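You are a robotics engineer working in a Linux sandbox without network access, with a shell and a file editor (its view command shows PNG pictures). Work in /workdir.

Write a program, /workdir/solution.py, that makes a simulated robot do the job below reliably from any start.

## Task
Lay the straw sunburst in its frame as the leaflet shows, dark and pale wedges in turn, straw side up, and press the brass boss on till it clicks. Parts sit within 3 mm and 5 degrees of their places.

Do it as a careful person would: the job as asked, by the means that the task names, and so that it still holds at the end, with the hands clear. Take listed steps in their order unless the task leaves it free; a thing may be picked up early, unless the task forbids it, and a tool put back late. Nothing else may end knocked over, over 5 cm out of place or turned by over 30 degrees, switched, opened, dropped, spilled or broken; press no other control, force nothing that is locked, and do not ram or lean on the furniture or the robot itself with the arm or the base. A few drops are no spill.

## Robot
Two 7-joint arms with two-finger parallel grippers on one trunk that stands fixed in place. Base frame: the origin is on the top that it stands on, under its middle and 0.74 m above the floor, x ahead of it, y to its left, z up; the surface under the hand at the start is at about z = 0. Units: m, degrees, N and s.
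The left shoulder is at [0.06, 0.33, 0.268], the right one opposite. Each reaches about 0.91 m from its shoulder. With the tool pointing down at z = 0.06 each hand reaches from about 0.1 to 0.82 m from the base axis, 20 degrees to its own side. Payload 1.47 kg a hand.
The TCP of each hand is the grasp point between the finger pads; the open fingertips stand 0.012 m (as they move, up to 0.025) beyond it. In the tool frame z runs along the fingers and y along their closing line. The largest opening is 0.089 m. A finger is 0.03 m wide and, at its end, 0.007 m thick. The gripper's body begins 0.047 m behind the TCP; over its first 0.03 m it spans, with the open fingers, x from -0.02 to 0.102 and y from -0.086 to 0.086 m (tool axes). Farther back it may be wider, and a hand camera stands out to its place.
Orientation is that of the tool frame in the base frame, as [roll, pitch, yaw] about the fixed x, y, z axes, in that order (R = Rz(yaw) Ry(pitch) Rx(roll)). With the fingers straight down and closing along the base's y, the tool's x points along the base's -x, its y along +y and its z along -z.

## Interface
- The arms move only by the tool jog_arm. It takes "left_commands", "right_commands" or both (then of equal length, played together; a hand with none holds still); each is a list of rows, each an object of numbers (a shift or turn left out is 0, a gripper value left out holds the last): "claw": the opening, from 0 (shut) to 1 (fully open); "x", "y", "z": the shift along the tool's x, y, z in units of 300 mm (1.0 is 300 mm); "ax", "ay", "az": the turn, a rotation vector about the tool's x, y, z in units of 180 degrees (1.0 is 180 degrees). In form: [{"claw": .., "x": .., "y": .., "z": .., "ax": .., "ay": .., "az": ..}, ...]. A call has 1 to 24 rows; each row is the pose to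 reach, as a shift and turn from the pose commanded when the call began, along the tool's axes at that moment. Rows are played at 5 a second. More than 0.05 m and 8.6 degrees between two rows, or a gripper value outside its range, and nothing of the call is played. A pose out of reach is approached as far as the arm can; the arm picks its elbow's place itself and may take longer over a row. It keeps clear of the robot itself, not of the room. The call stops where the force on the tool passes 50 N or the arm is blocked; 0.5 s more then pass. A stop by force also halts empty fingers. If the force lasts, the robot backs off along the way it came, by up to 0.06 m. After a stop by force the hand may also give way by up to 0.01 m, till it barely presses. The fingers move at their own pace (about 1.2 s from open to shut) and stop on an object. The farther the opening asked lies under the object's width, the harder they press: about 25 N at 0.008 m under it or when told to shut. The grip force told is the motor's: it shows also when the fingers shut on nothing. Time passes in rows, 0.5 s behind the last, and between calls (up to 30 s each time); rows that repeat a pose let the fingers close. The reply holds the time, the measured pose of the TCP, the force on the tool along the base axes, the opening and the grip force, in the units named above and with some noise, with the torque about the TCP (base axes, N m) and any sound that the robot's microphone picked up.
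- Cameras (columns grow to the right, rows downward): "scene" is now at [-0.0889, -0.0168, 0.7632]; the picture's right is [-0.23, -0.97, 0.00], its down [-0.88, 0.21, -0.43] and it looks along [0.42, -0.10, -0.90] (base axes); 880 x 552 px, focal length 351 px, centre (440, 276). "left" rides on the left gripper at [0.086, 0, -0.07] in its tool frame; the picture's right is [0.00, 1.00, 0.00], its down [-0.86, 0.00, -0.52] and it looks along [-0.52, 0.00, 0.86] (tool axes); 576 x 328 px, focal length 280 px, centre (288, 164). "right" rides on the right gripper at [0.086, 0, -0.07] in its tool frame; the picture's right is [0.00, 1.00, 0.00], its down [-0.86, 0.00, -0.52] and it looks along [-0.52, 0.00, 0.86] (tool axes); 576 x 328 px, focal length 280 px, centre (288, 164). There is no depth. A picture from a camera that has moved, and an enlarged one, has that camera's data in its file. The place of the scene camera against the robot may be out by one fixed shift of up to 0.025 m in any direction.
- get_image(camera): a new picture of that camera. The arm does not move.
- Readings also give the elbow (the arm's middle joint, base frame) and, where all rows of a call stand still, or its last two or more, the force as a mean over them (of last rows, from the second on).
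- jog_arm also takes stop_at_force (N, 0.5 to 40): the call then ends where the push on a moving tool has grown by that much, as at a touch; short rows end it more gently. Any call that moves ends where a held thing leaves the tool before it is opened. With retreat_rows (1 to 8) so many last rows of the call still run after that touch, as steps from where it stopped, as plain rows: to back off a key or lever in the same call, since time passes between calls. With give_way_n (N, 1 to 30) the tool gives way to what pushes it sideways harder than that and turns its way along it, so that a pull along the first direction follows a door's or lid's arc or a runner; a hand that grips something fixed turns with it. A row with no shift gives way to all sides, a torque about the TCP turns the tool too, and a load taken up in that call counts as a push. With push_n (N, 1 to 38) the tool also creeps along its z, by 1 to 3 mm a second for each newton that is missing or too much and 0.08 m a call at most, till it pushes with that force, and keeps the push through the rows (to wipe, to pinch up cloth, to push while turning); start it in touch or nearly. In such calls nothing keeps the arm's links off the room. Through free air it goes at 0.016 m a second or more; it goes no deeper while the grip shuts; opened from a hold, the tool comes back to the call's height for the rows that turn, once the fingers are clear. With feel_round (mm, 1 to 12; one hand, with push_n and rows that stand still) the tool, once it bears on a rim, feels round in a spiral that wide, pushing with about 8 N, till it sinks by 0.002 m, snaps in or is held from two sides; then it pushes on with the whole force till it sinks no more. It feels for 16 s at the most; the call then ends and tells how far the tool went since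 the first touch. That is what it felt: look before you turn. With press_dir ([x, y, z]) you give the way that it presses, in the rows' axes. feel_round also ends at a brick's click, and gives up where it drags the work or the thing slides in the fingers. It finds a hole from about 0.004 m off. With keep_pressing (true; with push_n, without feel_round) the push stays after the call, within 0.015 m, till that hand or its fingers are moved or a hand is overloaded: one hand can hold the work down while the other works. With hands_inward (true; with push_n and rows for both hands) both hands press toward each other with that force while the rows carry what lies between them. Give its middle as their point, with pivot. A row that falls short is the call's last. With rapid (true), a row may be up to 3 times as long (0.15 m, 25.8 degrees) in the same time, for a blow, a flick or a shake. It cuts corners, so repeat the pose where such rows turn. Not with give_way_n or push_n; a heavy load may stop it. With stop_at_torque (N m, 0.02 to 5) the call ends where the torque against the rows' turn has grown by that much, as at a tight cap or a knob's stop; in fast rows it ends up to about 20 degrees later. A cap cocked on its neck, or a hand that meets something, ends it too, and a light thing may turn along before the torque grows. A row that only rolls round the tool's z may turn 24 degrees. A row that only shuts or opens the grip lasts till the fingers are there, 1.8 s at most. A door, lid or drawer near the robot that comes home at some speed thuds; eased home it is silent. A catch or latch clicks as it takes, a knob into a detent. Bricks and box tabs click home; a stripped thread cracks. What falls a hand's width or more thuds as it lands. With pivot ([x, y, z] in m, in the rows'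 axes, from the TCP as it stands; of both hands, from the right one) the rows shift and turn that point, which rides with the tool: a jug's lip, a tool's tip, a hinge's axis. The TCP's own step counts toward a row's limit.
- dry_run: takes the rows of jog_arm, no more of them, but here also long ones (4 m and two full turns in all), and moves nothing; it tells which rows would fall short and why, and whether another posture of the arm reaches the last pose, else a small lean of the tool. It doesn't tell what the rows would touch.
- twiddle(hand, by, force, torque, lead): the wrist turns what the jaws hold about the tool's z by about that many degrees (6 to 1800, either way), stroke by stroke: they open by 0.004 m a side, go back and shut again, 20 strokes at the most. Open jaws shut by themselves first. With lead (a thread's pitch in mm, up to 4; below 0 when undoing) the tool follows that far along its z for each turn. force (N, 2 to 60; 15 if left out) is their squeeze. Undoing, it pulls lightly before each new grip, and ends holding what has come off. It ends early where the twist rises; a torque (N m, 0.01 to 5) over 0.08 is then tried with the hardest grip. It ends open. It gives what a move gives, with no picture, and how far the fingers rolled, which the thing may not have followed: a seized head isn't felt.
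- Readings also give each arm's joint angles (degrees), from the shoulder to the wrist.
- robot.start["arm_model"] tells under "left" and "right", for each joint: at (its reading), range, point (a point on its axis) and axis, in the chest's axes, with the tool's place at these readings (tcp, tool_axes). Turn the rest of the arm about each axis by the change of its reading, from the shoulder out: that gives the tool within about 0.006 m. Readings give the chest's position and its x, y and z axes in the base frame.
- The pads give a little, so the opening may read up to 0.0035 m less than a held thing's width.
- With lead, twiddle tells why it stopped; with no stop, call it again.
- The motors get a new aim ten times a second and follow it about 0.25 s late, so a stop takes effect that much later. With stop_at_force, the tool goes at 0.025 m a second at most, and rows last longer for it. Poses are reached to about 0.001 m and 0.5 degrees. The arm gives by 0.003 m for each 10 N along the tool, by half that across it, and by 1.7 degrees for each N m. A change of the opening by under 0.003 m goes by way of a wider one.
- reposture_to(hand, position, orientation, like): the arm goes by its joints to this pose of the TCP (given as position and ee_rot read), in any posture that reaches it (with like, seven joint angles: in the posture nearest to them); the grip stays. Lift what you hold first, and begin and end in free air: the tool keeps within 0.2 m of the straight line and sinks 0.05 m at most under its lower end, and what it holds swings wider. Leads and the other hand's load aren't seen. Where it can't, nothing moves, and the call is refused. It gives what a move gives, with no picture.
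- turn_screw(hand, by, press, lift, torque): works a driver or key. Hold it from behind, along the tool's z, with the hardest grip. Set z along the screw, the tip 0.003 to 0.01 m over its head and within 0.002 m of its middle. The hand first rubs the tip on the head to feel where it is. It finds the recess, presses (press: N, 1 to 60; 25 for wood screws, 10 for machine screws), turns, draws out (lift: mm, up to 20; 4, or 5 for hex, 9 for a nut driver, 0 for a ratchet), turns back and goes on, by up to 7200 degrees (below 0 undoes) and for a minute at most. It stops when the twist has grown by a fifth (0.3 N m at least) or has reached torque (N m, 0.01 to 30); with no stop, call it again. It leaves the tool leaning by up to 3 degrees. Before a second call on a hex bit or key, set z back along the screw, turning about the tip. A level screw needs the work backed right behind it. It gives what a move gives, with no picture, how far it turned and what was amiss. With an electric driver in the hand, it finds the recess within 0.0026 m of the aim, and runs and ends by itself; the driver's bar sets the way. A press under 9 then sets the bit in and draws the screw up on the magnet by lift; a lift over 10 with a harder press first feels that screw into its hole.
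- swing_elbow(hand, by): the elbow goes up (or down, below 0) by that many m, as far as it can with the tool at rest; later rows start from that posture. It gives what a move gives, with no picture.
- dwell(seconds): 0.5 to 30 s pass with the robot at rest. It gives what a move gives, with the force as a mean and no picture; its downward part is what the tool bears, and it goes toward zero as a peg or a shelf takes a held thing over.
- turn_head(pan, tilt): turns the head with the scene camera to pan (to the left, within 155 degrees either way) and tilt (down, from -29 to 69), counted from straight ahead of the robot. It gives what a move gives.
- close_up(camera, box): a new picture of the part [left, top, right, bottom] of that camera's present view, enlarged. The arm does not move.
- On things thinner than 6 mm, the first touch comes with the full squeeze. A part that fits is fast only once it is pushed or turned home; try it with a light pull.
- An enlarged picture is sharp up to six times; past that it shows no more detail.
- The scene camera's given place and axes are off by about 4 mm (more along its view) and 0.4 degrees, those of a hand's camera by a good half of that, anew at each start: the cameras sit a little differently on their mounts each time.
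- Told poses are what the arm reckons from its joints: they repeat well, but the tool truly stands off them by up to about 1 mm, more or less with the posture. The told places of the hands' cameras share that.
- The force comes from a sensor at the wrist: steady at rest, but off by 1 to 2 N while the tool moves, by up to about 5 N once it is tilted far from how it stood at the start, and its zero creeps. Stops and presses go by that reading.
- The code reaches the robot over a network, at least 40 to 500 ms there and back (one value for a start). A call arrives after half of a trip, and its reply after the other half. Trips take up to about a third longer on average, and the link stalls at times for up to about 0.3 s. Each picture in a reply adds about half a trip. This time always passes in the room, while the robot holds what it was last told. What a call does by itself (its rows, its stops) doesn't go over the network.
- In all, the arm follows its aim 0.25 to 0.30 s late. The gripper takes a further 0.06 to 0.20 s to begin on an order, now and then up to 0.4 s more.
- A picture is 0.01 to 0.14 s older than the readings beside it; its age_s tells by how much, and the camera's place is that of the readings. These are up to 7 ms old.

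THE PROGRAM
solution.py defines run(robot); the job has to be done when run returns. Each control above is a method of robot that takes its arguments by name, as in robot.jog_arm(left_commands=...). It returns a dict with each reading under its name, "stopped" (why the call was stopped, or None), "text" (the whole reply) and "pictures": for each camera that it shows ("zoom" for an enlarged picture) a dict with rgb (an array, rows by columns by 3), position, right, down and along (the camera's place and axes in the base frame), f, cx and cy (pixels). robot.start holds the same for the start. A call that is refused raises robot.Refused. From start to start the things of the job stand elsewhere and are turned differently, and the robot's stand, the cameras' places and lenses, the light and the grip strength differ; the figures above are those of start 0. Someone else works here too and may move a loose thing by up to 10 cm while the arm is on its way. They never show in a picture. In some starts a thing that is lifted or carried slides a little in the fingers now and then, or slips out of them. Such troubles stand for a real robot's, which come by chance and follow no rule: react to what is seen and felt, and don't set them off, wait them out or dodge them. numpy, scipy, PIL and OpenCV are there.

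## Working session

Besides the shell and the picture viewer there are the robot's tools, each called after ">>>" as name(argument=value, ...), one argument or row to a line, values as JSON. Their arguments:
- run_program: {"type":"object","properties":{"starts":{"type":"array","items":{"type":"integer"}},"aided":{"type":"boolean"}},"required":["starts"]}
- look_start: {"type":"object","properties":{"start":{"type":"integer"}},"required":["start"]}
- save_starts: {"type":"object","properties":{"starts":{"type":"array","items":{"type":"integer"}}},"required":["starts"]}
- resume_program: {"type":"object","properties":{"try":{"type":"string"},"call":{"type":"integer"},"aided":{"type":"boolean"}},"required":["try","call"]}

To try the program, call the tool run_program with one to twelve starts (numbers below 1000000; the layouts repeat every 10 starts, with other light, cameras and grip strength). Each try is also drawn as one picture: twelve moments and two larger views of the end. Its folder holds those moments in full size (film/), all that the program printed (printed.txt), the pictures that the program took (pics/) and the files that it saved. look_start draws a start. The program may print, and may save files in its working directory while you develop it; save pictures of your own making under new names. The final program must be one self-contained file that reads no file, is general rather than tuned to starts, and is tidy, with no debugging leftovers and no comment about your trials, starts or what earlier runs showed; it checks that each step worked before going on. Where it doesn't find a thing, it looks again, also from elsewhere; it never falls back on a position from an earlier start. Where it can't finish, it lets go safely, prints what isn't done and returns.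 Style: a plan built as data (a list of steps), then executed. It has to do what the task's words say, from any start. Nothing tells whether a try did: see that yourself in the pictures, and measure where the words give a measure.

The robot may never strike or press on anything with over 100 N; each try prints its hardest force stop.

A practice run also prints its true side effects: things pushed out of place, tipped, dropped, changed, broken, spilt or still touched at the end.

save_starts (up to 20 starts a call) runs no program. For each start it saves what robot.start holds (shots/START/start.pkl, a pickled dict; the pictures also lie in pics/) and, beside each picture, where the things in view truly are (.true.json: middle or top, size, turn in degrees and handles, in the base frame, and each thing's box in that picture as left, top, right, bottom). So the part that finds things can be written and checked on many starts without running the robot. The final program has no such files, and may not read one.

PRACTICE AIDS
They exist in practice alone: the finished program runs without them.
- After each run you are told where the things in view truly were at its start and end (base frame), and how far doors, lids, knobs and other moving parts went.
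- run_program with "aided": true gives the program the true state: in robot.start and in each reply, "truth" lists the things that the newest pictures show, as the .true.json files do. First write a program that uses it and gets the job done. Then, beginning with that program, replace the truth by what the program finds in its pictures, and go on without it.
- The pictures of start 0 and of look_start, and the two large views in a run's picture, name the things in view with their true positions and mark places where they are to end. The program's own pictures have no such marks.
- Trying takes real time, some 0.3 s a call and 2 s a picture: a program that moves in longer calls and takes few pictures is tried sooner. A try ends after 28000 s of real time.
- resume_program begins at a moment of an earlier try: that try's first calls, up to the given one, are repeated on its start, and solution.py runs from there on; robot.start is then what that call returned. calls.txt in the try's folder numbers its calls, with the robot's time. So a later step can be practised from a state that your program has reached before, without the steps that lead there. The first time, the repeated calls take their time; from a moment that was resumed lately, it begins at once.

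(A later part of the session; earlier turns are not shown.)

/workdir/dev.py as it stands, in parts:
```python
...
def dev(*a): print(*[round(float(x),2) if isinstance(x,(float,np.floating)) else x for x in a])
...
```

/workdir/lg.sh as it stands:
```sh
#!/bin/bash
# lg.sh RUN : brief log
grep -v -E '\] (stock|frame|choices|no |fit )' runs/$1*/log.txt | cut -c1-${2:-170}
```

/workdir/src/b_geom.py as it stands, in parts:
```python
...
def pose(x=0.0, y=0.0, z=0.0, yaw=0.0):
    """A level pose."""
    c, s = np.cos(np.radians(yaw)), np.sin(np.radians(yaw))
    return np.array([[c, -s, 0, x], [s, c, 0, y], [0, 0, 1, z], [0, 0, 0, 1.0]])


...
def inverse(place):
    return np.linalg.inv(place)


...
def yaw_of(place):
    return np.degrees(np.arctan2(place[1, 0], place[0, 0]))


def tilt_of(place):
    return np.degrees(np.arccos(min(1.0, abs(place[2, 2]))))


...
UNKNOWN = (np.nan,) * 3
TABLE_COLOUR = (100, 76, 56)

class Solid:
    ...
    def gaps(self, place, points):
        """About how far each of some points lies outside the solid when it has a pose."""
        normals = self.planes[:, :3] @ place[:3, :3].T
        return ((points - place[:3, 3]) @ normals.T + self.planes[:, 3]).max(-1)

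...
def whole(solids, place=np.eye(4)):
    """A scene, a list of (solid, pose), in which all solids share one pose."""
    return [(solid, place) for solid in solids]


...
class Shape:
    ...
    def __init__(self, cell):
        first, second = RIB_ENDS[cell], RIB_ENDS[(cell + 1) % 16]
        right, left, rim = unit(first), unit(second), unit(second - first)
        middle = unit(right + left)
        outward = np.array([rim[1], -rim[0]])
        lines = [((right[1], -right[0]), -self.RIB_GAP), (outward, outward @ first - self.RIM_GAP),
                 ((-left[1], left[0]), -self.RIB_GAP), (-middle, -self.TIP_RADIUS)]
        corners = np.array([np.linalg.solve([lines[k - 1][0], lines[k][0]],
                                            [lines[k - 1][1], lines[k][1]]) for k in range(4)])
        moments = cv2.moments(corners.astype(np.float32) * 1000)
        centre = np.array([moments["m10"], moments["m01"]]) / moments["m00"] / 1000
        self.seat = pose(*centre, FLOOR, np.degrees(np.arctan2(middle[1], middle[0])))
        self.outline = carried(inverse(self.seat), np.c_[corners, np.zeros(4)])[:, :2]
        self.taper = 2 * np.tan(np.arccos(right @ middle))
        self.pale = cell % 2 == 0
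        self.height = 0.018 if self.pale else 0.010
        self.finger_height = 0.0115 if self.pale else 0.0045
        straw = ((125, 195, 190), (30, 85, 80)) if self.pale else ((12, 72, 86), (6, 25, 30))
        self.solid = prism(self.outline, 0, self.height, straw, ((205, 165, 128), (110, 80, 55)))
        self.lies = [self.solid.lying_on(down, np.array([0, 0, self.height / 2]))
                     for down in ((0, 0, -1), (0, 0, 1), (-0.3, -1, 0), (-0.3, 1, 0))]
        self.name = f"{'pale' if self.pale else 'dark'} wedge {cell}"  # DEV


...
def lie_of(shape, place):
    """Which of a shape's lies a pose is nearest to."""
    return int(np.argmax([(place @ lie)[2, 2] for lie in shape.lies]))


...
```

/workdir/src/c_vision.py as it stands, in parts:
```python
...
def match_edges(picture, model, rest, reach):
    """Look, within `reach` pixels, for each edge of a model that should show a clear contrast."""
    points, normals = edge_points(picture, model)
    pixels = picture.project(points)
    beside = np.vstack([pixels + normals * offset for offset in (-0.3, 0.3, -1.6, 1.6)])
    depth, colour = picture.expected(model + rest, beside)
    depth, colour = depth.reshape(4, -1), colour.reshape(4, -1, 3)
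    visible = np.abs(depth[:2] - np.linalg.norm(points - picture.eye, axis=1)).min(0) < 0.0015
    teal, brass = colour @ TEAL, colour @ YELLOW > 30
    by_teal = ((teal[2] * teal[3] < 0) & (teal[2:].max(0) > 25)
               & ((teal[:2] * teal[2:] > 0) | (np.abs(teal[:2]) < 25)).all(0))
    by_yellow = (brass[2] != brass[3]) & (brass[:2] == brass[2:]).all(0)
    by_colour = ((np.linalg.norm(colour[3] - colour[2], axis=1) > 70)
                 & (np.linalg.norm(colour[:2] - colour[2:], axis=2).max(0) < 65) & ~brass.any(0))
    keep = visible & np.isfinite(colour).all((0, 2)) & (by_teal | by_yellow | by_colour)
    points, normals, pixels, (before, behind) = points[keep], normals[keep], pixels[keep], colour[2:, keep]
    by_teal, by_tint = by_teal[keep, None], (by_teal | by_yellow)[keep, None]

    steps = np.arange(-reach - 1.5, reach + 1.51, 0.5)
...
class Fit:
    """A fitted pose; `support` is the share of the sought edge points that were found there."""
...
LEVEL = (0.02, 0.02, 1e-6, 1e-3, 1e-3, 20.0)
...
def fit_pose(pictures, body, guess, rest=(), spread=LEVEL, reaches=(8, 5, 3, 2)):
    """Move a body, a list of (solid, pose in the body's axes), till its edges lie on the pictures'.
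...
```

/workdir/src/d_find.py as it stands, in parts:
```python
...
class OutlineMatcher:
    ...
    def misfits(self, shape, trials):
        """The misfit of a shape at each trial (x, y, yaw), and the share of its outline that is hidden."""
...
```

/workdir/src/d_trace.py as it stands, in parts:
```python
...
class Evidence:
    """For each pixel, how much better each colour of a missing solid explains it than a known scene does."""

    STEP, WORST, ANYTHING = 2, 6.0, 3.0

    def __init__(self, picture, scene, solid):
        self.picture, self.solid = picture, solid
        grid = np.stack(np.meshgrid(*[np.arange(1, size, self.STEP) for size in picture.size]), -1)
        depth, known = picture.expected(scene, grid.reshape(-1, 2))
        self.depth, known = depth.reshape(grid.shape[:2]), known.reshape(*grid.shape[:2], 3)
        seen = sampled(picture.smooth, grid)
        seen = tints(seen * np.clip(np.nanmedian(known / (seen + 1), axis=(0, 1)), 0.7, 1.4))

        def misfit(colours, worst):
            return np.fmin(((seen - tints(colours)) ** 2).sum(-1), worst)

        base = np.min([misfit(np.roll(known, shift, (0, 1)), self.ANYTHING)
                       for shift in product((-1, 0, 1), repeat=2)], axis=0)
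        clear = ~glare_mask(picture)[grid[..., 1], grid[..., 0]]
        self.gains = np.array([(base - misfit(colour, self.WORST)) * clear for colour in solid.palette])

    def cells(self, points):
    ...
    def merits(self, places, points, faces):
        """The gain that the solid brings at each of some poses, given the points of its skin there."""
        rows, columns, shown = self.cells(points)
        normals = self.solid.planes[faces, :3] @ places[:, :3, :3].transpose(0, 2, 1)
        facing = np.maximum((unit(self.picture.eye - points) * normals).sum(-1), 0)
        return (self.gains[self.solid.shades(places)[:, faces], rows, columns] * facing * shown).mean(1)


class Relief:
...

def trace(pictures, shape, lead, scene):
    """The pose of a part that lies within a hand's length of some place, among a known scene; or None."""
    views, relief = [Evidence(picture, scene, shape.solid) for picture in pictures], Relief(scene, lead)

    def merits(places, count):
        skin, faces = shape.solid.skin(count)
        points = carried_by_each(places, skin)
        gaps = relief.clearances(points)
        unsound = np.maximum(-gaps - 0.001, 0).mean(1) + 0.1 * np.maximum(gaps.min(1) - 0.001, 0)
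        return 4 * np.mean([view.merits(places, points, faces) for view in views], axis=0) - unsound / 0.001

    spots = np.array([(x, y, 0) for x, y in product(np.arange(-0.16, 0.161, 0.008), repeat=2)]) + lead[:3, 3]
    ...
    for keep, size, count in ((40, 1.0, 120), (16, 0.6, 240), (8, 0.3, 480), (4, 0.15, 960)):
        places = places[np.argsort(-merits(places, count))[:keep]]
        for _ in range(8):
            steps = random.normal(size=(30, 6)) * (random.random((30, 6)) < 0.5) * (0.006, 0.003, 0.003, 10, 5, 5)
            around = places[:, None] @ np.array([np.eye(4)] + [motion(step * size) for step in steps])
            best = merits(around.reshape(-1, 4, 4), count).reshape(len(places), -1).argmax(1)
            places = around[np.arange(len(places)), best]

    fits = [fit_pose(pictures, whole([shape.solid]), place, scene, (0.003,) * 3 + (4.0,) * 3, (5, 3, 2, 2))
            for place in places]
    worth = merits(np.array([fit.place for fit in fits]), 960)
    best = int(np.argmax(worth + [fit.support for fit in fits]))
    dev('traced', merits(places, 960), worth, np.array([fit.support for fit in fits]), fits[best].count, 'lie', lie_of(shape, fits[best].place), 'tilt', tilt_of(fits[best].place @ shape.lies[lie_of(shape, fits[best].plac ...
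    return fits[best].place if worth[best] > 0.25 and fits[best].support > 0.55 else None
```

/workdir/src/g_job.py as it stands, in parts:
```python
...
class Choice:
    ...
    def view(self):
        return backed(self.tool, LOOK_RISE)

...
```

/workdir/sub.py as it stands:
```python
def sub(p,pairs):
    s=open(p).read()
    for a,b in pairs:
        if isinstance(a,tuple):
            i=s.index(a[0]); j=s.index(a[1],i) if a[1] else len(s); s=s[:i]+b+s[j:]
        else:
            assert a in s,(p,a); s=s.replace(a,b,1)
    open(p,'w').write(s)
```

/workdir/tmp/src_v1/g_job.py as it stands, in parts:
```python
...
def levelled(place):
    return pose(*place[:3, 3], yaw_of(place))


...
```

View /workdir/tmp/a.png

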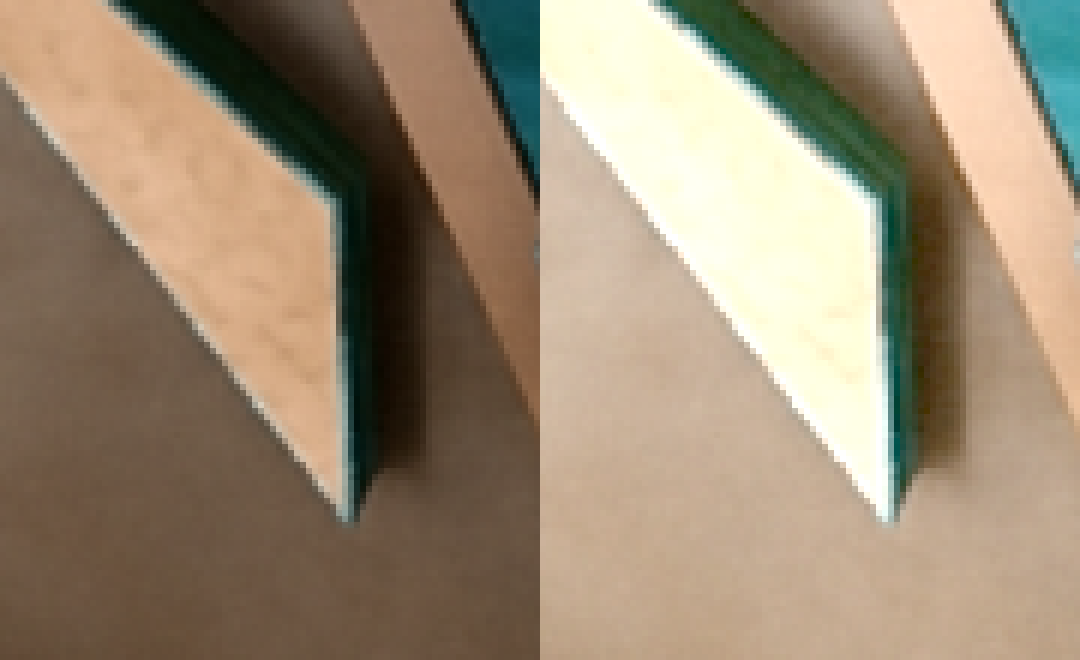

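```bash
cd /workdir && python - <<'E'
from sub import sub
sub('src/b_geom.py',[("TABLE_COLOUR = (100, 76, 56)","TABLE_COLOUR, CORK_COLOUR = (100, 76, 56), (205, 165, 128)"),
("straw, ((205, 165, 128), (110, 80, 55)))","straw, (CORK_COLOUR, (110, 80, 55)))")])
sub('src/c_vision.py',[("""    by_teal = ((teal[2] * teal[3] < 0) & (teal[2:].max(0) > 25)
""","""    by_teal = ((teal[2] * teal[3] < 0) & (teal[2:].max(0) > 25) & (colour != CORK_COLOUR).any(2).all(0)
""")])
sub('src/d_trace.py',[("""    STEP, WORST, ANYTHING = 2, 6.0, 3.0
""","""    STEP, WORST, ANYTHING = 2, 6.0, 3.0
    DEEP_SHADES = np.array([(14, 26, 16), (24, 48, 48)], float)
"""),
("""        self.gains = np.array([(base - misfit(colour, self.WORST)) * clear for colour in solid.palette])
""","""        misfits = np.array([misfit(colour, self.WORST) for colour in solid.palette])
        misfits[1] = np.min([misfits[1]] + [misfit(colour, self.WORST) for colour in self.DEEP_SHADES], axis=0)
        self.gains = (base - misfits) * clear
"""),
("""        unsound = np.maximum(-gaps - 0.001, 0).mean(1) + 0.1 * np.maximum(gaps.min(1) - 0.001, 0)
        return 4 * np.mean([view.merits(places, points, faces) for view in views], axis=0) - unsound / 0.001
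""","""        sunk, afloat = np.maximum(-gaps - 0.001, 0).mean(1), np.maximum(gaps.min(1) - 0.001, 0)
        propped = gaps.mean(1) - shape.height / 2
        gain = 4 * np.mean([view.merits(places, points, faces) for view in views], axis=0)
        return gain - sunk / 0.001 - afloat / 0.01 - np.maximum(propped, 0) / 0.04
"""),
(("    fits = [fit_pose(pictures","" ),"""    fits = [fit_pose(pictures, whole([shape.solid]), place, scene, (0.003,) * 3 + (4.0,) * 3, (5, 3, 2, 2))
            for place in places]
    fits = [levelled(pictures, shape, fit, scene) for fit in fits]
    worth = merits(np.array([fit.place for fit in fits]), 960)
    best = int(np.argmax(worth + [fit.support for fit in fits]))
    dev('traced', merits(places, 960), worth, np.array([fit.support for fit in fits]), fits[best].count, 'lie', lie_of(shape, fits[best].place), 'tilt', tilt_of(fits[best].place @ shape.lies[lie_of(shape, fits[best].place)]), fits[best].place[:3, 3] * 1e3, yaw_of(fits[best].place))  # DEV
    return fits[best].place if worth[best] > 0.25 and fits[best].support > 0.55 else None
"""),
("def trace(","""def levelled(pictures, shape, fit, scene):
    \"\"\"A fit made anew with the part flat on the table, if it is nearly so and the pictures agree.\"\"\"
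    lie = shape.lies[lie_of(shape, fit.place)]
    lying = fit.place @ lie
    if tilt_of(lying) > 8 or lying[2, 3] > 0.004:
        return fit
    level = fit_pose(pictures, [(shape.solid, inverse(lie))], pose(*lying[:2, 3], 0, yaw_of(lying)), scene, LEVEL, (4, 3, 2))
    return Fit(level.place @ inverse(lie), level.support, level.count) if level.support > fit.support - 0.08 else fit


def trace("""),
])
E
python t11.py; ./build.sh dev
```

```text
traced [2.37 2.36 2.36 2.35] [2.28 2.29 2.29 2.28] [0.91 0.91 0.91 0.91] 214 lie 1 tilt 0.0 [172.04 -88.57  18.  ] -73.03
2.4392330646514893
0.9017094017094017 211 [-1.38 -0.91  0.    0.   -0.    0.87]
[2.42 2.42]
1 1 [16.43 28.03 14.83] [-2.66  1.68 -2.95 -2.83]
3 2 [211.55 170.73 136.75] [-2.6  -3.    2.44 -1.17]
5 1 [12.49 26.84 18.57] [-2.36  1.54 -2.76 -2.86]
[2.16 2.15]
1 1 [16.81 23.74 12.27] [-2.67  0.94 -2.78 -2.69]
3 2 [204.14 165.07 131.07] [-2.81 -2.99  2.55 -0.93]
5 1 [28.97 32.03 22.36] [-2.95 -0.5  -2.26 -2.11]
```

>>> run_program(
  starts=[1,2,3,4,5],
  aided=true,
)

```text
start 1: the program ran to its end; ended at 1084 s after 689 calls; force stops 0; side effects: none; picture: runs/017_start1/film.png
truly, at the start (base frame, m): thin dark wedge middle [0.406, 0.158, 0.005], turned 82.0 degrees; thick pale wedge middle [0.533, -0.636, 0.009], turned 38.0 degrees; thin dark wedge middle [0.493, -0.49, 0.005], turned -1.0 degrees; thick pale wedge middle [0.461, -0.024, 0.009], turned -55.0 degrees; thin dark wedge middle [0.248, -0.535, 0.005], turned -153.0 degrees; thick pale wedge middle [0.352, 0.03, 0.009], turned 31.0 degrees; thin dark wedge middle [0.448, 0.274, 0.005], turned -5.0 degrees; thick pale wedge middle [0.41, -0.413, 0.009], turned 0.0 degrees; thin dark wedge middle [0.103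, -0.198, 0.005], turned -149.0 degrees; thick pale wedge middle [0.533, 0.179, 0.009], turned 164.0 degrees; thin dark wedge middle [0.129, -0.055, 0.005], turned -133.0 degrees; thick pale wedge middle [0.219, -0.347, 0.009], turned -170.0 degrees; thin dark wedge middle [0.385, 0.393, 0.005], turned 104.0 degrees; thick pale wedge middle [0.374, -0.612, 0.009], turned 0.0 degrees; thin dark wedge middle [0.391, -0.336, 0.005], turned 34.0 degrees; thick pale wedge middle [0.198, 0.33, 0.009], turned -120.0 degrees
truly, at the end (base frame, m): thin dark wedge middle [0.265, -0.22, 0.014], turned -113.0 degrees; thick pale wedge middle [0.3, -0.064, 0.018], turned 90.0 degrees; thin dark wedge middle [0.335, -0.219, 0.014], turned -67.0 degrees; thick pale wedge middle [0.246, -0.073, 0.018], turned 130.0 degrees; thin dark wedge middle [0.356, -0.175, 0.014], turned -30.0 degrees; thick pale wedge middle [0.246, -0.14, 0.018], turned 180.0 degrees; thin dark wedge middle [0.244, -0.175, 0.014], turned -150.0 degrees; thick pale wedge middle [0.354, -0.072, 0.018], turned 50.0 degrees; thin dark wedge middle [0.335, -0.061, 0.014], turned 67.0 degrees; thick pale wedge middle [0.3, -0.216, 0.018], turned -90.0 degrees; thin dark wedge middle [0.265, -0.061, 0.014], turned 113.0 degrees; thick pale wedge middle [0.355, -0.207, 0.018], turned -50.0 degrees; thin dark wedge middle [0.243, -0.104, 0.014], turned 150.0 degrees; thick pale wedge middle [0.353, -0.14, 0.018], turned 0.0 degrees; thin dark wedge middle [0.357, -0.104, 0.014], turned 30.0 degrees; thick pale wedge middle [0.246, -0.207, 0.018], turned -130.0 degrees
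The wedge for cell 14: it doesn't go down into its cell.
The sunburst is laid and the boss has clicked home.

start 2: the program ran to its end; ended at 1122 s after 717 calls; force stops 0; side effects: none; picture: runs/017_start2/film.png
truly, at the start (base frame, m): thin dark wedge middle [0.23, 0.275, 0.005], turned 107.0 degrees; thick pale wedge middle [0.331, -0.641, 0.009], turned 62.0 degrees; thin dark wedge middle [0.447, -0.58, 0.005], turned 93.0 degrees; thick pale wedge middle [0.484, 0.014, 0.009], turned -39.0 degrees; thin dark wedge middle [0.556, -0.577, 0.005], turned 105.0 degrees; thick pale wedge middle [0.196, -0.21, 0.009], turned -70.0 degrees; thin dark wedge middle [0.532, 0.232, 0.005], turned -166.0 degrees; thick pale wedge middle [0.352, -0.385, 0.009], turned -26.0 degrees; thin dark wedge middle [0.505, -0.379, 0.005], turned 52.0 degrees; thick pale wedge middle [0.586, 0.131, 0.009], turned 174.0 degrees; thin dark wedge middle [0.244, 0.114, 0.005], turned -103.0 degrees; thick pale wedge middle [0.289, -0.531, 0.009], turned -7.0 degrees; thin dark wedge middle [0.553, 0.336, 0.005], turned -150.0 degrees; thick pale wedge middle [0.467, -0.707, 0.009], turned 70.0 degrees; thin dark wedge middle [0.232, -0.393, 0.005], turned 62.0 degrees; thick pale wedge middle [0.37, 0.226, 0.009], turned -75.0 degrees
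truly, at the end (base frame, m): thin dark wedge middle [0.315, -0.269, 0.014], turned -113.0 degrees; thick pale wedge middle [0.35, -0.266, 0.018], turned -90.0 degrees; thin dark wedge middle [0.314, -0.111, 0.014], turned 113.0 degrees; thick pale wedge middle [0.295, -0.122, 0.018], turned 131.0 degrees; thin dark wedge middle [0.293, -0.154, 0.014], turned 150.0 degrees; thick pale wedge middle [0.296, -0.19, 0.018], turned -180.0 degrees; thin dark wedge middle [0.407, -0.154, 0.014], turned 30.0 degrees; thick pale wedge middle [0.296, -0.257, 0.018], turned -131.0 degrees; thin dark wedge middle [0.386, -0.11, 0.014], turned 67.0 degrees; thick pale wedge middle [0.35, -0.114, 0.018], turned 90.0 degrees; thin dark wedge middle [0.386, -0.269, 0.014], turned -67.0 degrees; thick pale wedge middle [0.404, -0.257, 0.018], turned -50.0 degrees; thin dark wedge middle [0.406, -0.225, 0.014], turned -30.0 degrees; thick pale wedge middle [0.404, -0.19, 0.018], turned 0.0 degrees; thin dark wedge middle [0.293, -0.226, 0.014], turned -150.0 degrees; thick pale wedge middle [0.404, -0.123, 0.018], turned 50.0 degrees
The wedge for cell 1: it has left the fingers.
The wedge for cell 13: the right arm stopped short (stopped in row 13 (right hand): the held thing left the tool; the commanded pose is now the measured one).
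The wedge for cell 13: it has left the fingers.
The wedge for cell 9: it has slid too far in the fingers.
The sunburst is laid and the boss has clicked home.

start 3: the program ran to its end; ended at 1074 s after 777 calls; force stops 0; side effects: none; picture: runs/017_start3/film.png
truly, at the start (base frame, m): thin dark wedge middle [0.185, 0.167, 0.005], turned 22.0 degrees; thick pale wedge middle [0.242, -0.4, 0.009], turned -58.0 degrees; thin dark wedge middle [0.604, -0.549, 0.005], turned 68.0 degrees; thick pale wedge middle [0.508, -0.109, 0.009], turned 79.0 degrees; thick pale wedge middle [0.087, -0.102, 0.009], turned -72.0 degrees; thin dark wedge middle [0.414, 0.333, 0.005], turned -34.0 degrees; thick pale wedge middle [0.332, -0.601, 0.009], turned -123.0 degrees; thin dark wedge middle [0.443, -0.427, 0.005], turned 173.0 degrees; thick pale wedge middle [0.467, 0.202, 0.009], turned -168.0 degrees; thin dark wedge middle [0.215, 0.345, 0.005], turned -15.0 degrees; thick pale wedge middle [0.336, -0.443, 0.009], turned 82.0 degrees; thin dark wedge middle [0.51, 0.092, 0.005], turned 13.0 degrees; thick pale wedge middle [0.423, -0.597, 0.009], turned 91.0 degrees; thin dark wedge middle [0.132, -0.209, 0.005], turned -48.0 degrees; thick pale wedge middle [0.224, 0.022, 0.009], turned 163.0 degrees; brass boss middle [0.488, -0.247, 0.009], turned -58.0 degrees
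truly, at the end (base frame, m): thin dark wedge middle [0.315, -0.269, 0.014], turned -113.0 degrees; thick pale wedge middle [0.35, -0.265, 0.018], turned -90.0 degrees; thin dark wedge middle [0.386, -0.27, 0.014], turned -67.0 degrees; thick pale wedge middle [0.296, -0.123, 0.018], turned 130.0 degrees; thin dark wedge middle [0.293, -0.155, 0.014], turned 150.0 degrees; thick pale wedge middle [0.404, -0.191, 0.018], turned 0.0 degrees; thin dark wedge middle [0.407, -0.154, 0.014], turned 30.0 degrees; thick pale wedge middle [0.404, -0.123, 0.018], turned 49.0 degrees; thin dark wedge middle [0.386, -0.111, 0.014], turned 67.0 degrees; thick pale wedge middle [0.35, -0.115, 0.018], turned 90.0 degrees; thin dark wedge middle [0.315, -0.111, 0.014], turned 113.0 degrees; thick pale wedge middle [0.404, -0.258, 0.018], turned -50.0 degrees; thin dark wedge middle [0.406, -0.225, 0.014], turned -30.0 degrees; thick pale wedge middle [0.297, -0.19, 0.018], turned 180.0 degrees; thin dark wedge middle [0.293, -0.226, 0.014], turned -150.0 degrees; thick pale wedge middle [0.295, -0.257, 0.018], turned -131.0 degrees
The wedge for cell 15: it has slid too far in the fingers.
The wedge for cell 11: the fingers met something on the way down.
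The wedge for cell 11: the fingers met something on the way down.
The wedge for cell 11: the fingers met something on the way down.
The wedge for cell 11: the fingers met something on the way down.
The wedge for cell 3: it isn't where it was.
The wedge for cell 3: it has slid too far in the fingers.
The sunburst is laid and the boss has clicked home.

start 4: the program ran to its end; ended at 1339 s after 933 calls; force stops 0; side effects: none; picture: runs/017_start4/film.png
truly, at the start (base frame, m): thick pale wedge middle [0.237, -0.398, 0.009], turned 164.0 degrees; thin dark wedge middle [0.392, -0.392, 0.005], turned -178.0 degrees; thick pale wedge middle [0.505, -0.008, 0.009], turned -30.0 degrees; thick pale wedge middle [0.512, 0.185, 0.009], turned -176.0 degrees; thin dark wedge middle [0.572, 0.332, 0.005], turned 148.0 degrees; thick pale wedge middle [0.577, -0.347, 0.009], turned 175.0 degrees; thin dark wedge middle [0.406, -0.279, 0.005], turned 6.0 degrees; thick pale wedge middle [0.301, 0.322, 0.009], turned 4.0 degrees; thin dark wedge middle [0.105, 0.127, 0.005], turned 11.0 degrees; thick pale wedge middle [0.401, -0.525, 0.009], turned -12.0 degrees; thin dark wedge middle [0.379, 0.201, 0.005], turned -139.0 degrees; thick pale wedge middle [0.645, -0.483, 0.009], turned 9.0 degrees; thin dark wedge middle [0.209, -0.102, 0.005], turned -119.0 degrees; thick pale wedge middle [0.412, 0.087, 0.009], turned 177.0 degrees; brass boss middle [0.524, -0.146, 0.009], turned 97.0 degrees; canister lid middle [0.365, 0.715, 0.006], turned 0.0 degrees
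truly, at the end (base frame, m): thick pale wedge middle [0.237, -0.398, 0.009], turned 164.0 degrees; thin dark wedge middle [0.392, -0.392, 0.005], turned -178.0 degrees; thick pale wedge middle [0.505, -0.008, 0.009], turned -30.0 degrees; thin dark wedge middle [0.284, 0.138, 0.005], turned 130.0 degrees; thick pale wedge middle [0.512, 0.185, 0.009], turned -176.0 degrees; thin dark wedge middle [0.159, -0.099, 0.005], turned -12.0 degrees; thick pale wedge middle [0.577, -0.347, 0.009], turned 175.0 degrees; thin dark wedge middle [0.406, -0.279, 0.005], turned 6.0 degrees; thick pale wedge middle [0.301, 0.322, 0.009], turned 4.0 degrees; thin dark wedge middle [0.105, 0.127, 0.005], turned 11.0 degrees; thick pale wedge middle [0.401, -0.525, 0.009], turned -12.0 degrees; thin dark wedge middle [0.407, -0.126, 0.014], turned -30.0 degrees; thick pale wedge middle [0.645, -0.483, 0.009], turned 9.0 degrees; thin dark wedge middle [0.407, -0.054, 0.014], turned 30.0 degrees; thick pale wedge middle [0.412, 0.087, 0.009], turned 177.0 degrees; brass boss middle [0.524, -0.146, 0.009], turned 97.0 degrees
The wedge for cell 1: it doesn't go down into its cell.
The wedge for cell 1: it doesn't go down into its cell.
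The wedge for cell 15: it doesn't go down into its cell.
The wedge for cell 15: it doesn't go down into its cell.
The wedge for cell 15: it doesn't go down into its cell.
The wedge for cell 15: it doesn't go down into its cell.
The wedge for cell 15: it doesn't go down into its cell.
The wedge for cell 15: it doesn't go down into its cell.
The wedge for cell 15: it doesn't go down into its cell.
The wedge for cell 15: it has slid too far in the fingers.
The wedge for cell 15: it doesn't go down into its cell.
The wedge for cell 15: it doesn't go down into its cell.
The wedge for cell 15: it doesn't go down into its cell.
The wedge for cell 15: it doesn't go down into its cell.
The wedge for cell 15: it doesn't go down into its cell.
Stopped: all attempts failed. Not done: lay the dark wedge of cell 15; lay the dark wedge of cell 13; lay the dark wedge of cell 11; lay the dark wedge of cell 7; lay the dark wedge of cell 9; lay the dark wedge of cell 3; lay the dark wedge of cell 5; lay the pale wedge of cell 2; lay the pale wedge of cell 0; lay the pale wedge of cell 14; lay the pale wedge of cell 12; lay the pale wedge of cell 4; lay the pale wedge of cell 6; lay the pale wedge of cell 8; lay the pale wedge of cell 10; check the panel; put the boss on; press the boss till it clicks; clear the hands.

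start 5: the program ran to its end; ended at 1447 s after 855 calls; force stops 0; side effects: sun boss is still touched; picture: runs/017_start5/film.png
truly, at the start (base frame, m): thin dark wedge middle [0.329, 0.205, 0.005], turned 7.0 degrees; thick pale wedge middle [0.139, -0.168, 0.009], turned 114.0 degrees; thin dark wedge middle [0.216, -0.658, 0.005], turned 38.0 degrees; thick pale wedge middle [0.468, 0.038, 0.009], turned -148.0 degrees; thin dark wedge middle [0.442, -0.573, 0.005], turned 159.0 degrees; thick pale wedge middle [0.193, -0.041, 0.009], turned -109.0 degrees; thin dark wedge middle [0.572, 0.298, 0.005], turned -154.0 degrees; thick pale wedge middle [0.503, -0.464, 0.009], turned 17.0 degrees; thin dark wedge middle [0.452, -0.373, 0.005], turned 2.0 degrees; thick pale wedge middle [0.461, 0.167, 0.009], turned -111.0 degrees; thin dark wedge middle [0.226, 0.058, 0.005], turned -177.0 degrees; thin dark wedge middle [0.396, 0.33, 0.005], turned -171.0 degrees; thick pale wedge middle [0.621, -0.557, 0.009], turned -32.0 degrees; thick pale wedge middle [0.247, 0.31, 0.009], turned 47.0 degrees; brass boss middle [0.495, -0.112, 0.009], turned -144.0 degrees; sunburst leaflet middle [0.678, -0.114, 0.133], turned -86.0 degrees
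truly, at the end (base frame, m): thin dark wedge middle [0.315, -0.269, 0.014], turned -113.0 degrees; thick pale wedge middle [0.35, -0.115, 0.018], turned 90.0 degrees; thin dark wedge middle [0.385, -0.269, 0.014], turned -67.0 degrees; thick pale wedge middle [0.296, -0.122, 0.018], turned 130.0 degrees; thin dark wedge middle [0.294, -0.155, 0.014], turned 150.0 degrees; thick pale wedge middle [0.404, -0.19, 0.018], turned 0.0 degrees; thin dark wedge middle [0.294, -0.226, 0.014], turned -150.0 degrees; thick pale wedge middle [0.405, -0.121, 0.018], turned 50.0 degrees; thin dark wedge middle [0.386, -0.111, 0.014], turned 67.0 degrees; thick pale wedge middle [0.35, -0.265, 0.018], turned -90.0 degrees; thin dark wedge middle [0.315, -0.111, 0.014], turned 113.0 degrees; thick pale wedge middle [0.404, -0.257, 0.018], turned -50.0 degrees; thin dark wedge middle [0.407, -0.226, 0.014], turned -30.0 degrees; thick pale wedge middle [0.296, -0.19, 0.018], turned 180.0 degrees; thin dark wedge middle [0.407, -0.154, 0.014], turned 30.0 degrees; thick pale wedge middle [0.295, -0.258, 0.018], turned -130.0 degrees
The wedge for cell 7: it doesn't go down into its cell.
The wedge for cell 9: it isn't where it was.
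The wedge for cell 9: the left arm stopped short (stopped in row 20 (left hand): the held thing left the tool; the commanded pose is now the measured one).
The wedge for cell 9: it can't be made out in the fingers.
The wedge for cell 4: it doesn't go down into its cell.
The wedge for cell 4: it has left the fingers.
The wedge for cell 6: it has slid too far in the fingers.
The boss: it hasn't clicked.
The boss: the right arm stopped short (None).
The boss: it hasn't clicked.
Stopped: all attempts failed. Not done: press the boss till it clicks; clear the hands.
```

```bash
cd /workdir && ls runs | tail -6 && ./lg.sh 017_start4 190 | head -90
```

```text
016_start3
017_start1
017_start2
017_start3
017_start4
017_start5
[43s #18 w62] calibrated left 0.87 5006 [350.15 -89.59  -0.     0.     0.    -0.15] [-0.31 -0.47 -0.63 -0.12 -0.06 -0.03]
[70s #29 w100] calibrated right 0.85 5006 [350.52 -89.37   0.     0.     0.    -0.19] [-0.84 -0.29  2.79 -0.02 -0.14 -0.03]
[81s #35 w119] ===== 1
[81s #35 w119] part dark wedge 1 [ 207.79 -104.11    0.     -0.     -0.   -118.75] 1.41
[86s #37 w123] chosen lay 0.0 (0, 0) grip [-15.     1.85 -29.25] open 12.0 twist 48.81
[90s #40 w131] chosen lay 0.0 (0, 0) grip [-15.     1.85 -29.25] open 12.0 twist 49.03
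[98s #46 w142] gripped 28.39 28.1 [-0.02 -0.17 -0.25 -0.3  -0.3   0.3 ] [ 43.8  18.5  25.3 132.9 -14.9  31.6 -38.5]
[105s #49 w154] held 0.91 131 [-0.02  0.04 -0.96  0.04  1.02  0.  ] tilt 0.92 op 28.1
[110s #54 w163] held 0.73 110 [ 0.24  0.69 -1.09  0.04 -0.39  0.09] tilt 0.52 op 28.1
[114s #56 w169] down 4.99 [ 0.05  0.41 -4.98  0.12  0.02  0.01] [ 48.4  24.4   1.3 117.5  -2.2  37.9  80.5]
[116s #58 w173] held 0.79 116 [ 0.08 -0.46  0.31  0.   -0.44  0.14] tilt 0.52 op 28.1
[119s #61 w179] held 0.71 107 [-0.35  0.06 -0.2   0.02 -0.4  -0.02] tilt 0.23 op 28.1
[124s #63 w186] down 4.28 [-0.16  0.48 -4.28 -0.04  0.17 -0.11] [ 47.8  24.3   1.7 117.6  -1.4  37.8  79.6]
[126s #65 w191] held 0.82 122 [ 0.27 -0.05 -0.05  0.04 -0.46 -0.01] tilt 0.32 op 28.1
[131s #70 w200] held 0.66 96 [ 0.35  0.45  0.12 -0.   -0.53  0.71] tilt 0.85 op 28.1
[138s #74 w212] down 4.04 [ 0.04  0.49 -4.04 -0.2  -0.15 -0.2 ] [ 46.5  24.5   2.6 117.4   0.2  37.8  77.2]
[140s #75 w214] TROUBLE it doesn't go down into its cell
[142s #78 w219] aside [260.   140.     0.     0.    -0.    72.68]
[150s #81 w229] put down -2.51
[155s #85 w235] part dark wedge 1 [573.75 336.75   0.     0.     0.   148.5 ] 2.21
[155s #86 w236] chosen lay 1.05 (0, 0) grip [-11.     1.87 -29.16] open 12.0 twist -148.22
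[158s #89 w242] chosen lay 1.0 (0, 0) grip [-11.     1.87 -29.16] open 12.0 twist -147.55
[167s #95 w252] gripped 30.25 30.2 [-0.06  0.34 -0.74 -0.   -0.   -0.03] [ 15.   27.8 -15.5 116.5  11.9  37.2 139.3]
[172s #98 w262] held 0.9 128 [-1.34  0.01 -1.34  0.06  0.65 -0.89] tilt 0.22 op 30.2
[177s #103 w271] held 0.85 100 [ 0.18 -0.1  -0.1   0.02 -0.25  0.05] tilt 0.4 op 30.2
[183s #107 w280] down 5.71 [-0.31 -0.   -5.71  0.31 -0.15 -0.04] [ 38.   25.1  11.3 116.8  -8.2  39.   85.2]
[185s #109 w284] held 0.88 127 [-0.62  0.56 -1.29  0.04  0.2   0.28] tilt 0.48 op 30.2
[190s #114 w294] held 0.76 113 [-0.16 -0.28 -0.26  0.01 -0.21 -0.05] tilt 0.39 op 30.2
[193s #118 w301] held 0.76 110 [-0.04  0.23  0.02  0.02  0.23  0.11] tilt 0.42 op 30.2
[199s #122 w311] down 4.52 [-0.27  0.56 -4.52 -0.22 -0.16  0.11] [ 38.   24.8  11.3 117.4  -8.4  38.   84.9]
[201s #124 w316] held 0.88 126 [-0.09 -0.13 -0.37  0.04  0.14 -0.02] tilt 0.19 op 30.2
[206s #129 w326] held 0.74 110 [ 0.11  0.1   0.19  0.02 -0.19 -0.01] tilt 0.34 op 30.2
[211s #131 w334] down 4.93 [-0.58 -0.17 -4.94  0.05 -0.01 -0.17] [ 38.2  24.7  11.1 117.2  -8.3  38.4  85.1]
[212s #132 w337] TROUBLE it doesn't go down into its cell
[214s #135 w341] aside [ 160.   -100.      0.      0.     -0.    -12.46]
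[221s #138 w353] put down -2.92
[227s #142 w360] part dark wedge 1 [259.75 140.48   0.     0.     0.    73.01] 3.0
[238s #146 w374] chosen lay 0.5 (0, 0) grip [-19.     1.86 -29.33] open 12.0 twist -6.46
[241s #149 w379] chosen lay 0.5 (0, 0) grip [-19.     1.86 -29.33] open 12.0 twist -5.74
[249s #155 w388] gripped 26.61 27.4 [ 0.38  0.36  0.13 -0.2   0.3   0.15] [ 38.1  26.3  28.5 122.4 -21.5  35.7   9.6]
[254s #158 w397] held 0.91 134 [-1.01  0.12 -0.86  0.05  0.52 -0.48] tilt 0.45 op 27.4
[259s #163 w406] held 0.81 109 [-0.05 -0.03 -0.52  0.04 -0.13  0.09] tilt 0.15 op 27.4
[267s #167 w419] down -1.36 [-0.09 -0.31  1.36  0.25 -0.24  0.32] [ 19.3  12.9  18.6 137.9  -8.7  29.6  15.5]
[271s #171 w427] seated 1 0.94 87 [ 0.18  0.51 -0.    0.   -0.    0.02]
[271s #171 w427] off seat 1 [0.19 0.53 0.  ]
[271s #171 w427] ===== 15
[271s #171 w427] part dark wedge 7 [ 380.58  200.82    0.     -0.     -0.   -139.  ] 1.9
[279s #175 w437] chosen lay 0.0 (0, 0) grip [-15.    -1.85 -29.25] open 12.0 twist 119.08
[284s #178 w445] chosen lay 0.0 (0, 0) grip [-15.    -1.85 -29.25] open 12.0 twist 119.11
[293s #184 w455] gripped 28.39 28.1 [-0.41 -0.35 -0.45 -0.   -0.1  -0.1 ] [  30.4    2.9   -9.9  153.2    0.9   24.  -119.6]
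[299s #187 w468] held 0.88 127 [-0.58  0.65 -1.04 -0.06  0.9   0.13] tilt 1.06 op 28.1
[304s #192 w479] held 0.73 106 [ 0.31 -0.64 -0.44 -0.03 -0.23 -0.66] tilt 0.43 op 28.1
[310s #195 w487] down 5.61 [ 0.27 -0.01 -5.61 -0.38 -0.1  -0.05] [ 57.   30.6  -4.4 107.4   3.6  41.5  21.2]
[311s #197 w491] held 0.85 123 [-0.7   0.23 -1.13 -0.04  0.    0.2 ] tilt 0.18 op 28.1
[314s #200 w498] held 0.72 108 [ 0.34 -0.85 -0.03 -0.01 -0.13 -0.15] tilt 0.35 op 28.1
[322s #204 w511] down -1.75 [-0.08  0.33  1.75 -0.05  0.42  0.25] [ 57.   31.1  -4.3 107.9   2.9  40.3  21.5]
[326s #208 w518] seated 15 0.63 57 [-0.54  0.55 -0.    0.   -0.    0.07]
[346s #220 w549] case 1 dark wedge 7
[346s #220 w552] traced [0.42 0.42 0.35 0.35] [0.07 0.05 0.03 0.06] [0.93 0.92 0.91 0.92] 241 lie 0 tilt 0.63 [ 410.46 -125.09    9.4 ] -30.11
[346s #220 w552] part dark wedge 7 [ 155.57 -555.42    0.      0.      0.    -30.  ] 2.22
[346s #221 w555] chosen lay 0.5 (0, 0) grip [-19.    -1.86 -29.33] open 12.0 twist -39.52
[358s #225 w566] chosen lay 0.5 (0, 0) grip [-19.    -1.86 -29.33] open 12.0 twist -39.76
[366s #231 w574] gripped 26.61 27.4 [ 0.52  0.3   0.03  0.4  -0.2   0.02] [-64.7 -19.9  -7.6 176.7  -6.   23.6 -36.1]
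[373s #234 w586] held 0.75 113 [ 0.01  0.64 -0.93 -0.01  0.75 -0.43] tilt 0.65 op 27.4
[377s #237 w598] held 0.73 113 [ 0.11 -0.01  0.94 -0.01 -0.89  0.36] tilt 0.96 op 27.4
[382s #241 w610] down 9.94 [ 0.01  0.21 -9.95  0.03 -0.17 -0.12] [-25.5  11.4  56.1 143.6 -17.2  31.   74.6]
[384s #243 w615] held 0.72 108 [ 0.16 -0.22 -0.78 -0.01  0.64 -0.34] tilt 0.73 op 27.4
[390s #248 w628] held 0.9 112 [ 0.03  0.11  0.69 -0.01 -0.76  0.37] tilt 0.86 op 27.4
[392s #251 w634] held 0.71 112 [ 0.3   0.08  0.34 -0.01 -0.49  0.22] tilt 0.26 op 27.4
[396s #253 w641] down 9.95 [-0.43 -0.38 -9.94  0.    0.45 -0.18] [-24.9  11.2  55.7 143.7 -16.9  30.9  74.8]
[397s #255 w647] held 0.7 107 [ 0.    0.1   0.16 -0.03  0.62 -0.25] tilt 1.04 op 27.4
[403s #260 w661] held 0.72 112 [ 0.08  0.07  0.45 -0.01 -0.76  0.09] tilt 0.59 op 27.4
[407s #262 w668] down 10.89 [ -0.18   0.07 -10.88  -0.21   0.49  -0.13] [-24.7  11.3  55.3 143.4 -16.9  31.3  74.5]
[408s #263 w671] TROUBLE it doesn't go down into its cell
[410s #266 w676] aside [280.   140.     0.     0.     0.   129.98]
[419s #269 w694] put down 0.52
[424s #273 w702] part dark wedge 7 [279.   140.26   0.     0.     0.   130.06] 3.0
[424s #274 w702] chosen lay 0.5 (0, 0) grip [-11.    -1.87 -29.16] open 12.0 twist -66.06
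[426s #277 w707] chosen lay 0.5 (0, 0) grip [-11.    -1.87 -29.16] open 12.0 twist -66.35
[434s #283 w719] gripped 30.25 30.2 [ 0.33  0.   -0.44  0.2   0.1   0.01] [  7.6  48.7  62.3 114.3 -55.2  53.9 -30.6]
[442s #287 w736] held 0.72 110 [ 0.37  0.48  0.21 -0.04  0.66 -0.25] tilt 0.57 op 30.2
[448s #292 w749] held 0.73 114 [ 0.31  0.   -0.09 -0.02 -0.74 -0.05] tilt 0.6 op 30.2
[453s #296 w759] down 9.89 [-0.61  0.06 -9.89  0.1   0.09  0.12] [-24.4  11.6  54.4 143.1 -18.1  31.1  74.9]
[455s #298 w765] held 0.68 102 [-1.19  0.62 -0.71 -0.03  0.54  0.37] tilt 0.87 op 30.2
[461s #303 w778] held 0.87 124 [ 0.92 -0.6   0.44 -0.01 -0.39 -0.56] tilt 0.17 op 30.2
[466s #307 w787] down 9.54 [-0.28 -0.16 -9.54  0.25  0.23  0.22] [-24.   11.3  54.1 143.3 -18.1  30.7  74.8]
[467s #309 w793] held 0.68 106 [ 0.16  0.23 -0.25 -0.03  0.24  0.12] tilt 0.52 op 30.2
[473s #314 w805] held 0.72 111 [-0.12 -0.22  0.45 -0.02 -0.13  0.09] tilt 0.41 op 30.2
[478s #318 w815] down 10.01 [  0.03  -1.02 -10.     0.11   0.01   0.02] [-23.5  11.5  53.5 143.  -18.1  30.9  74.7]
[480s #319 w819] TROUBLE it doesn't go down into its cell
```

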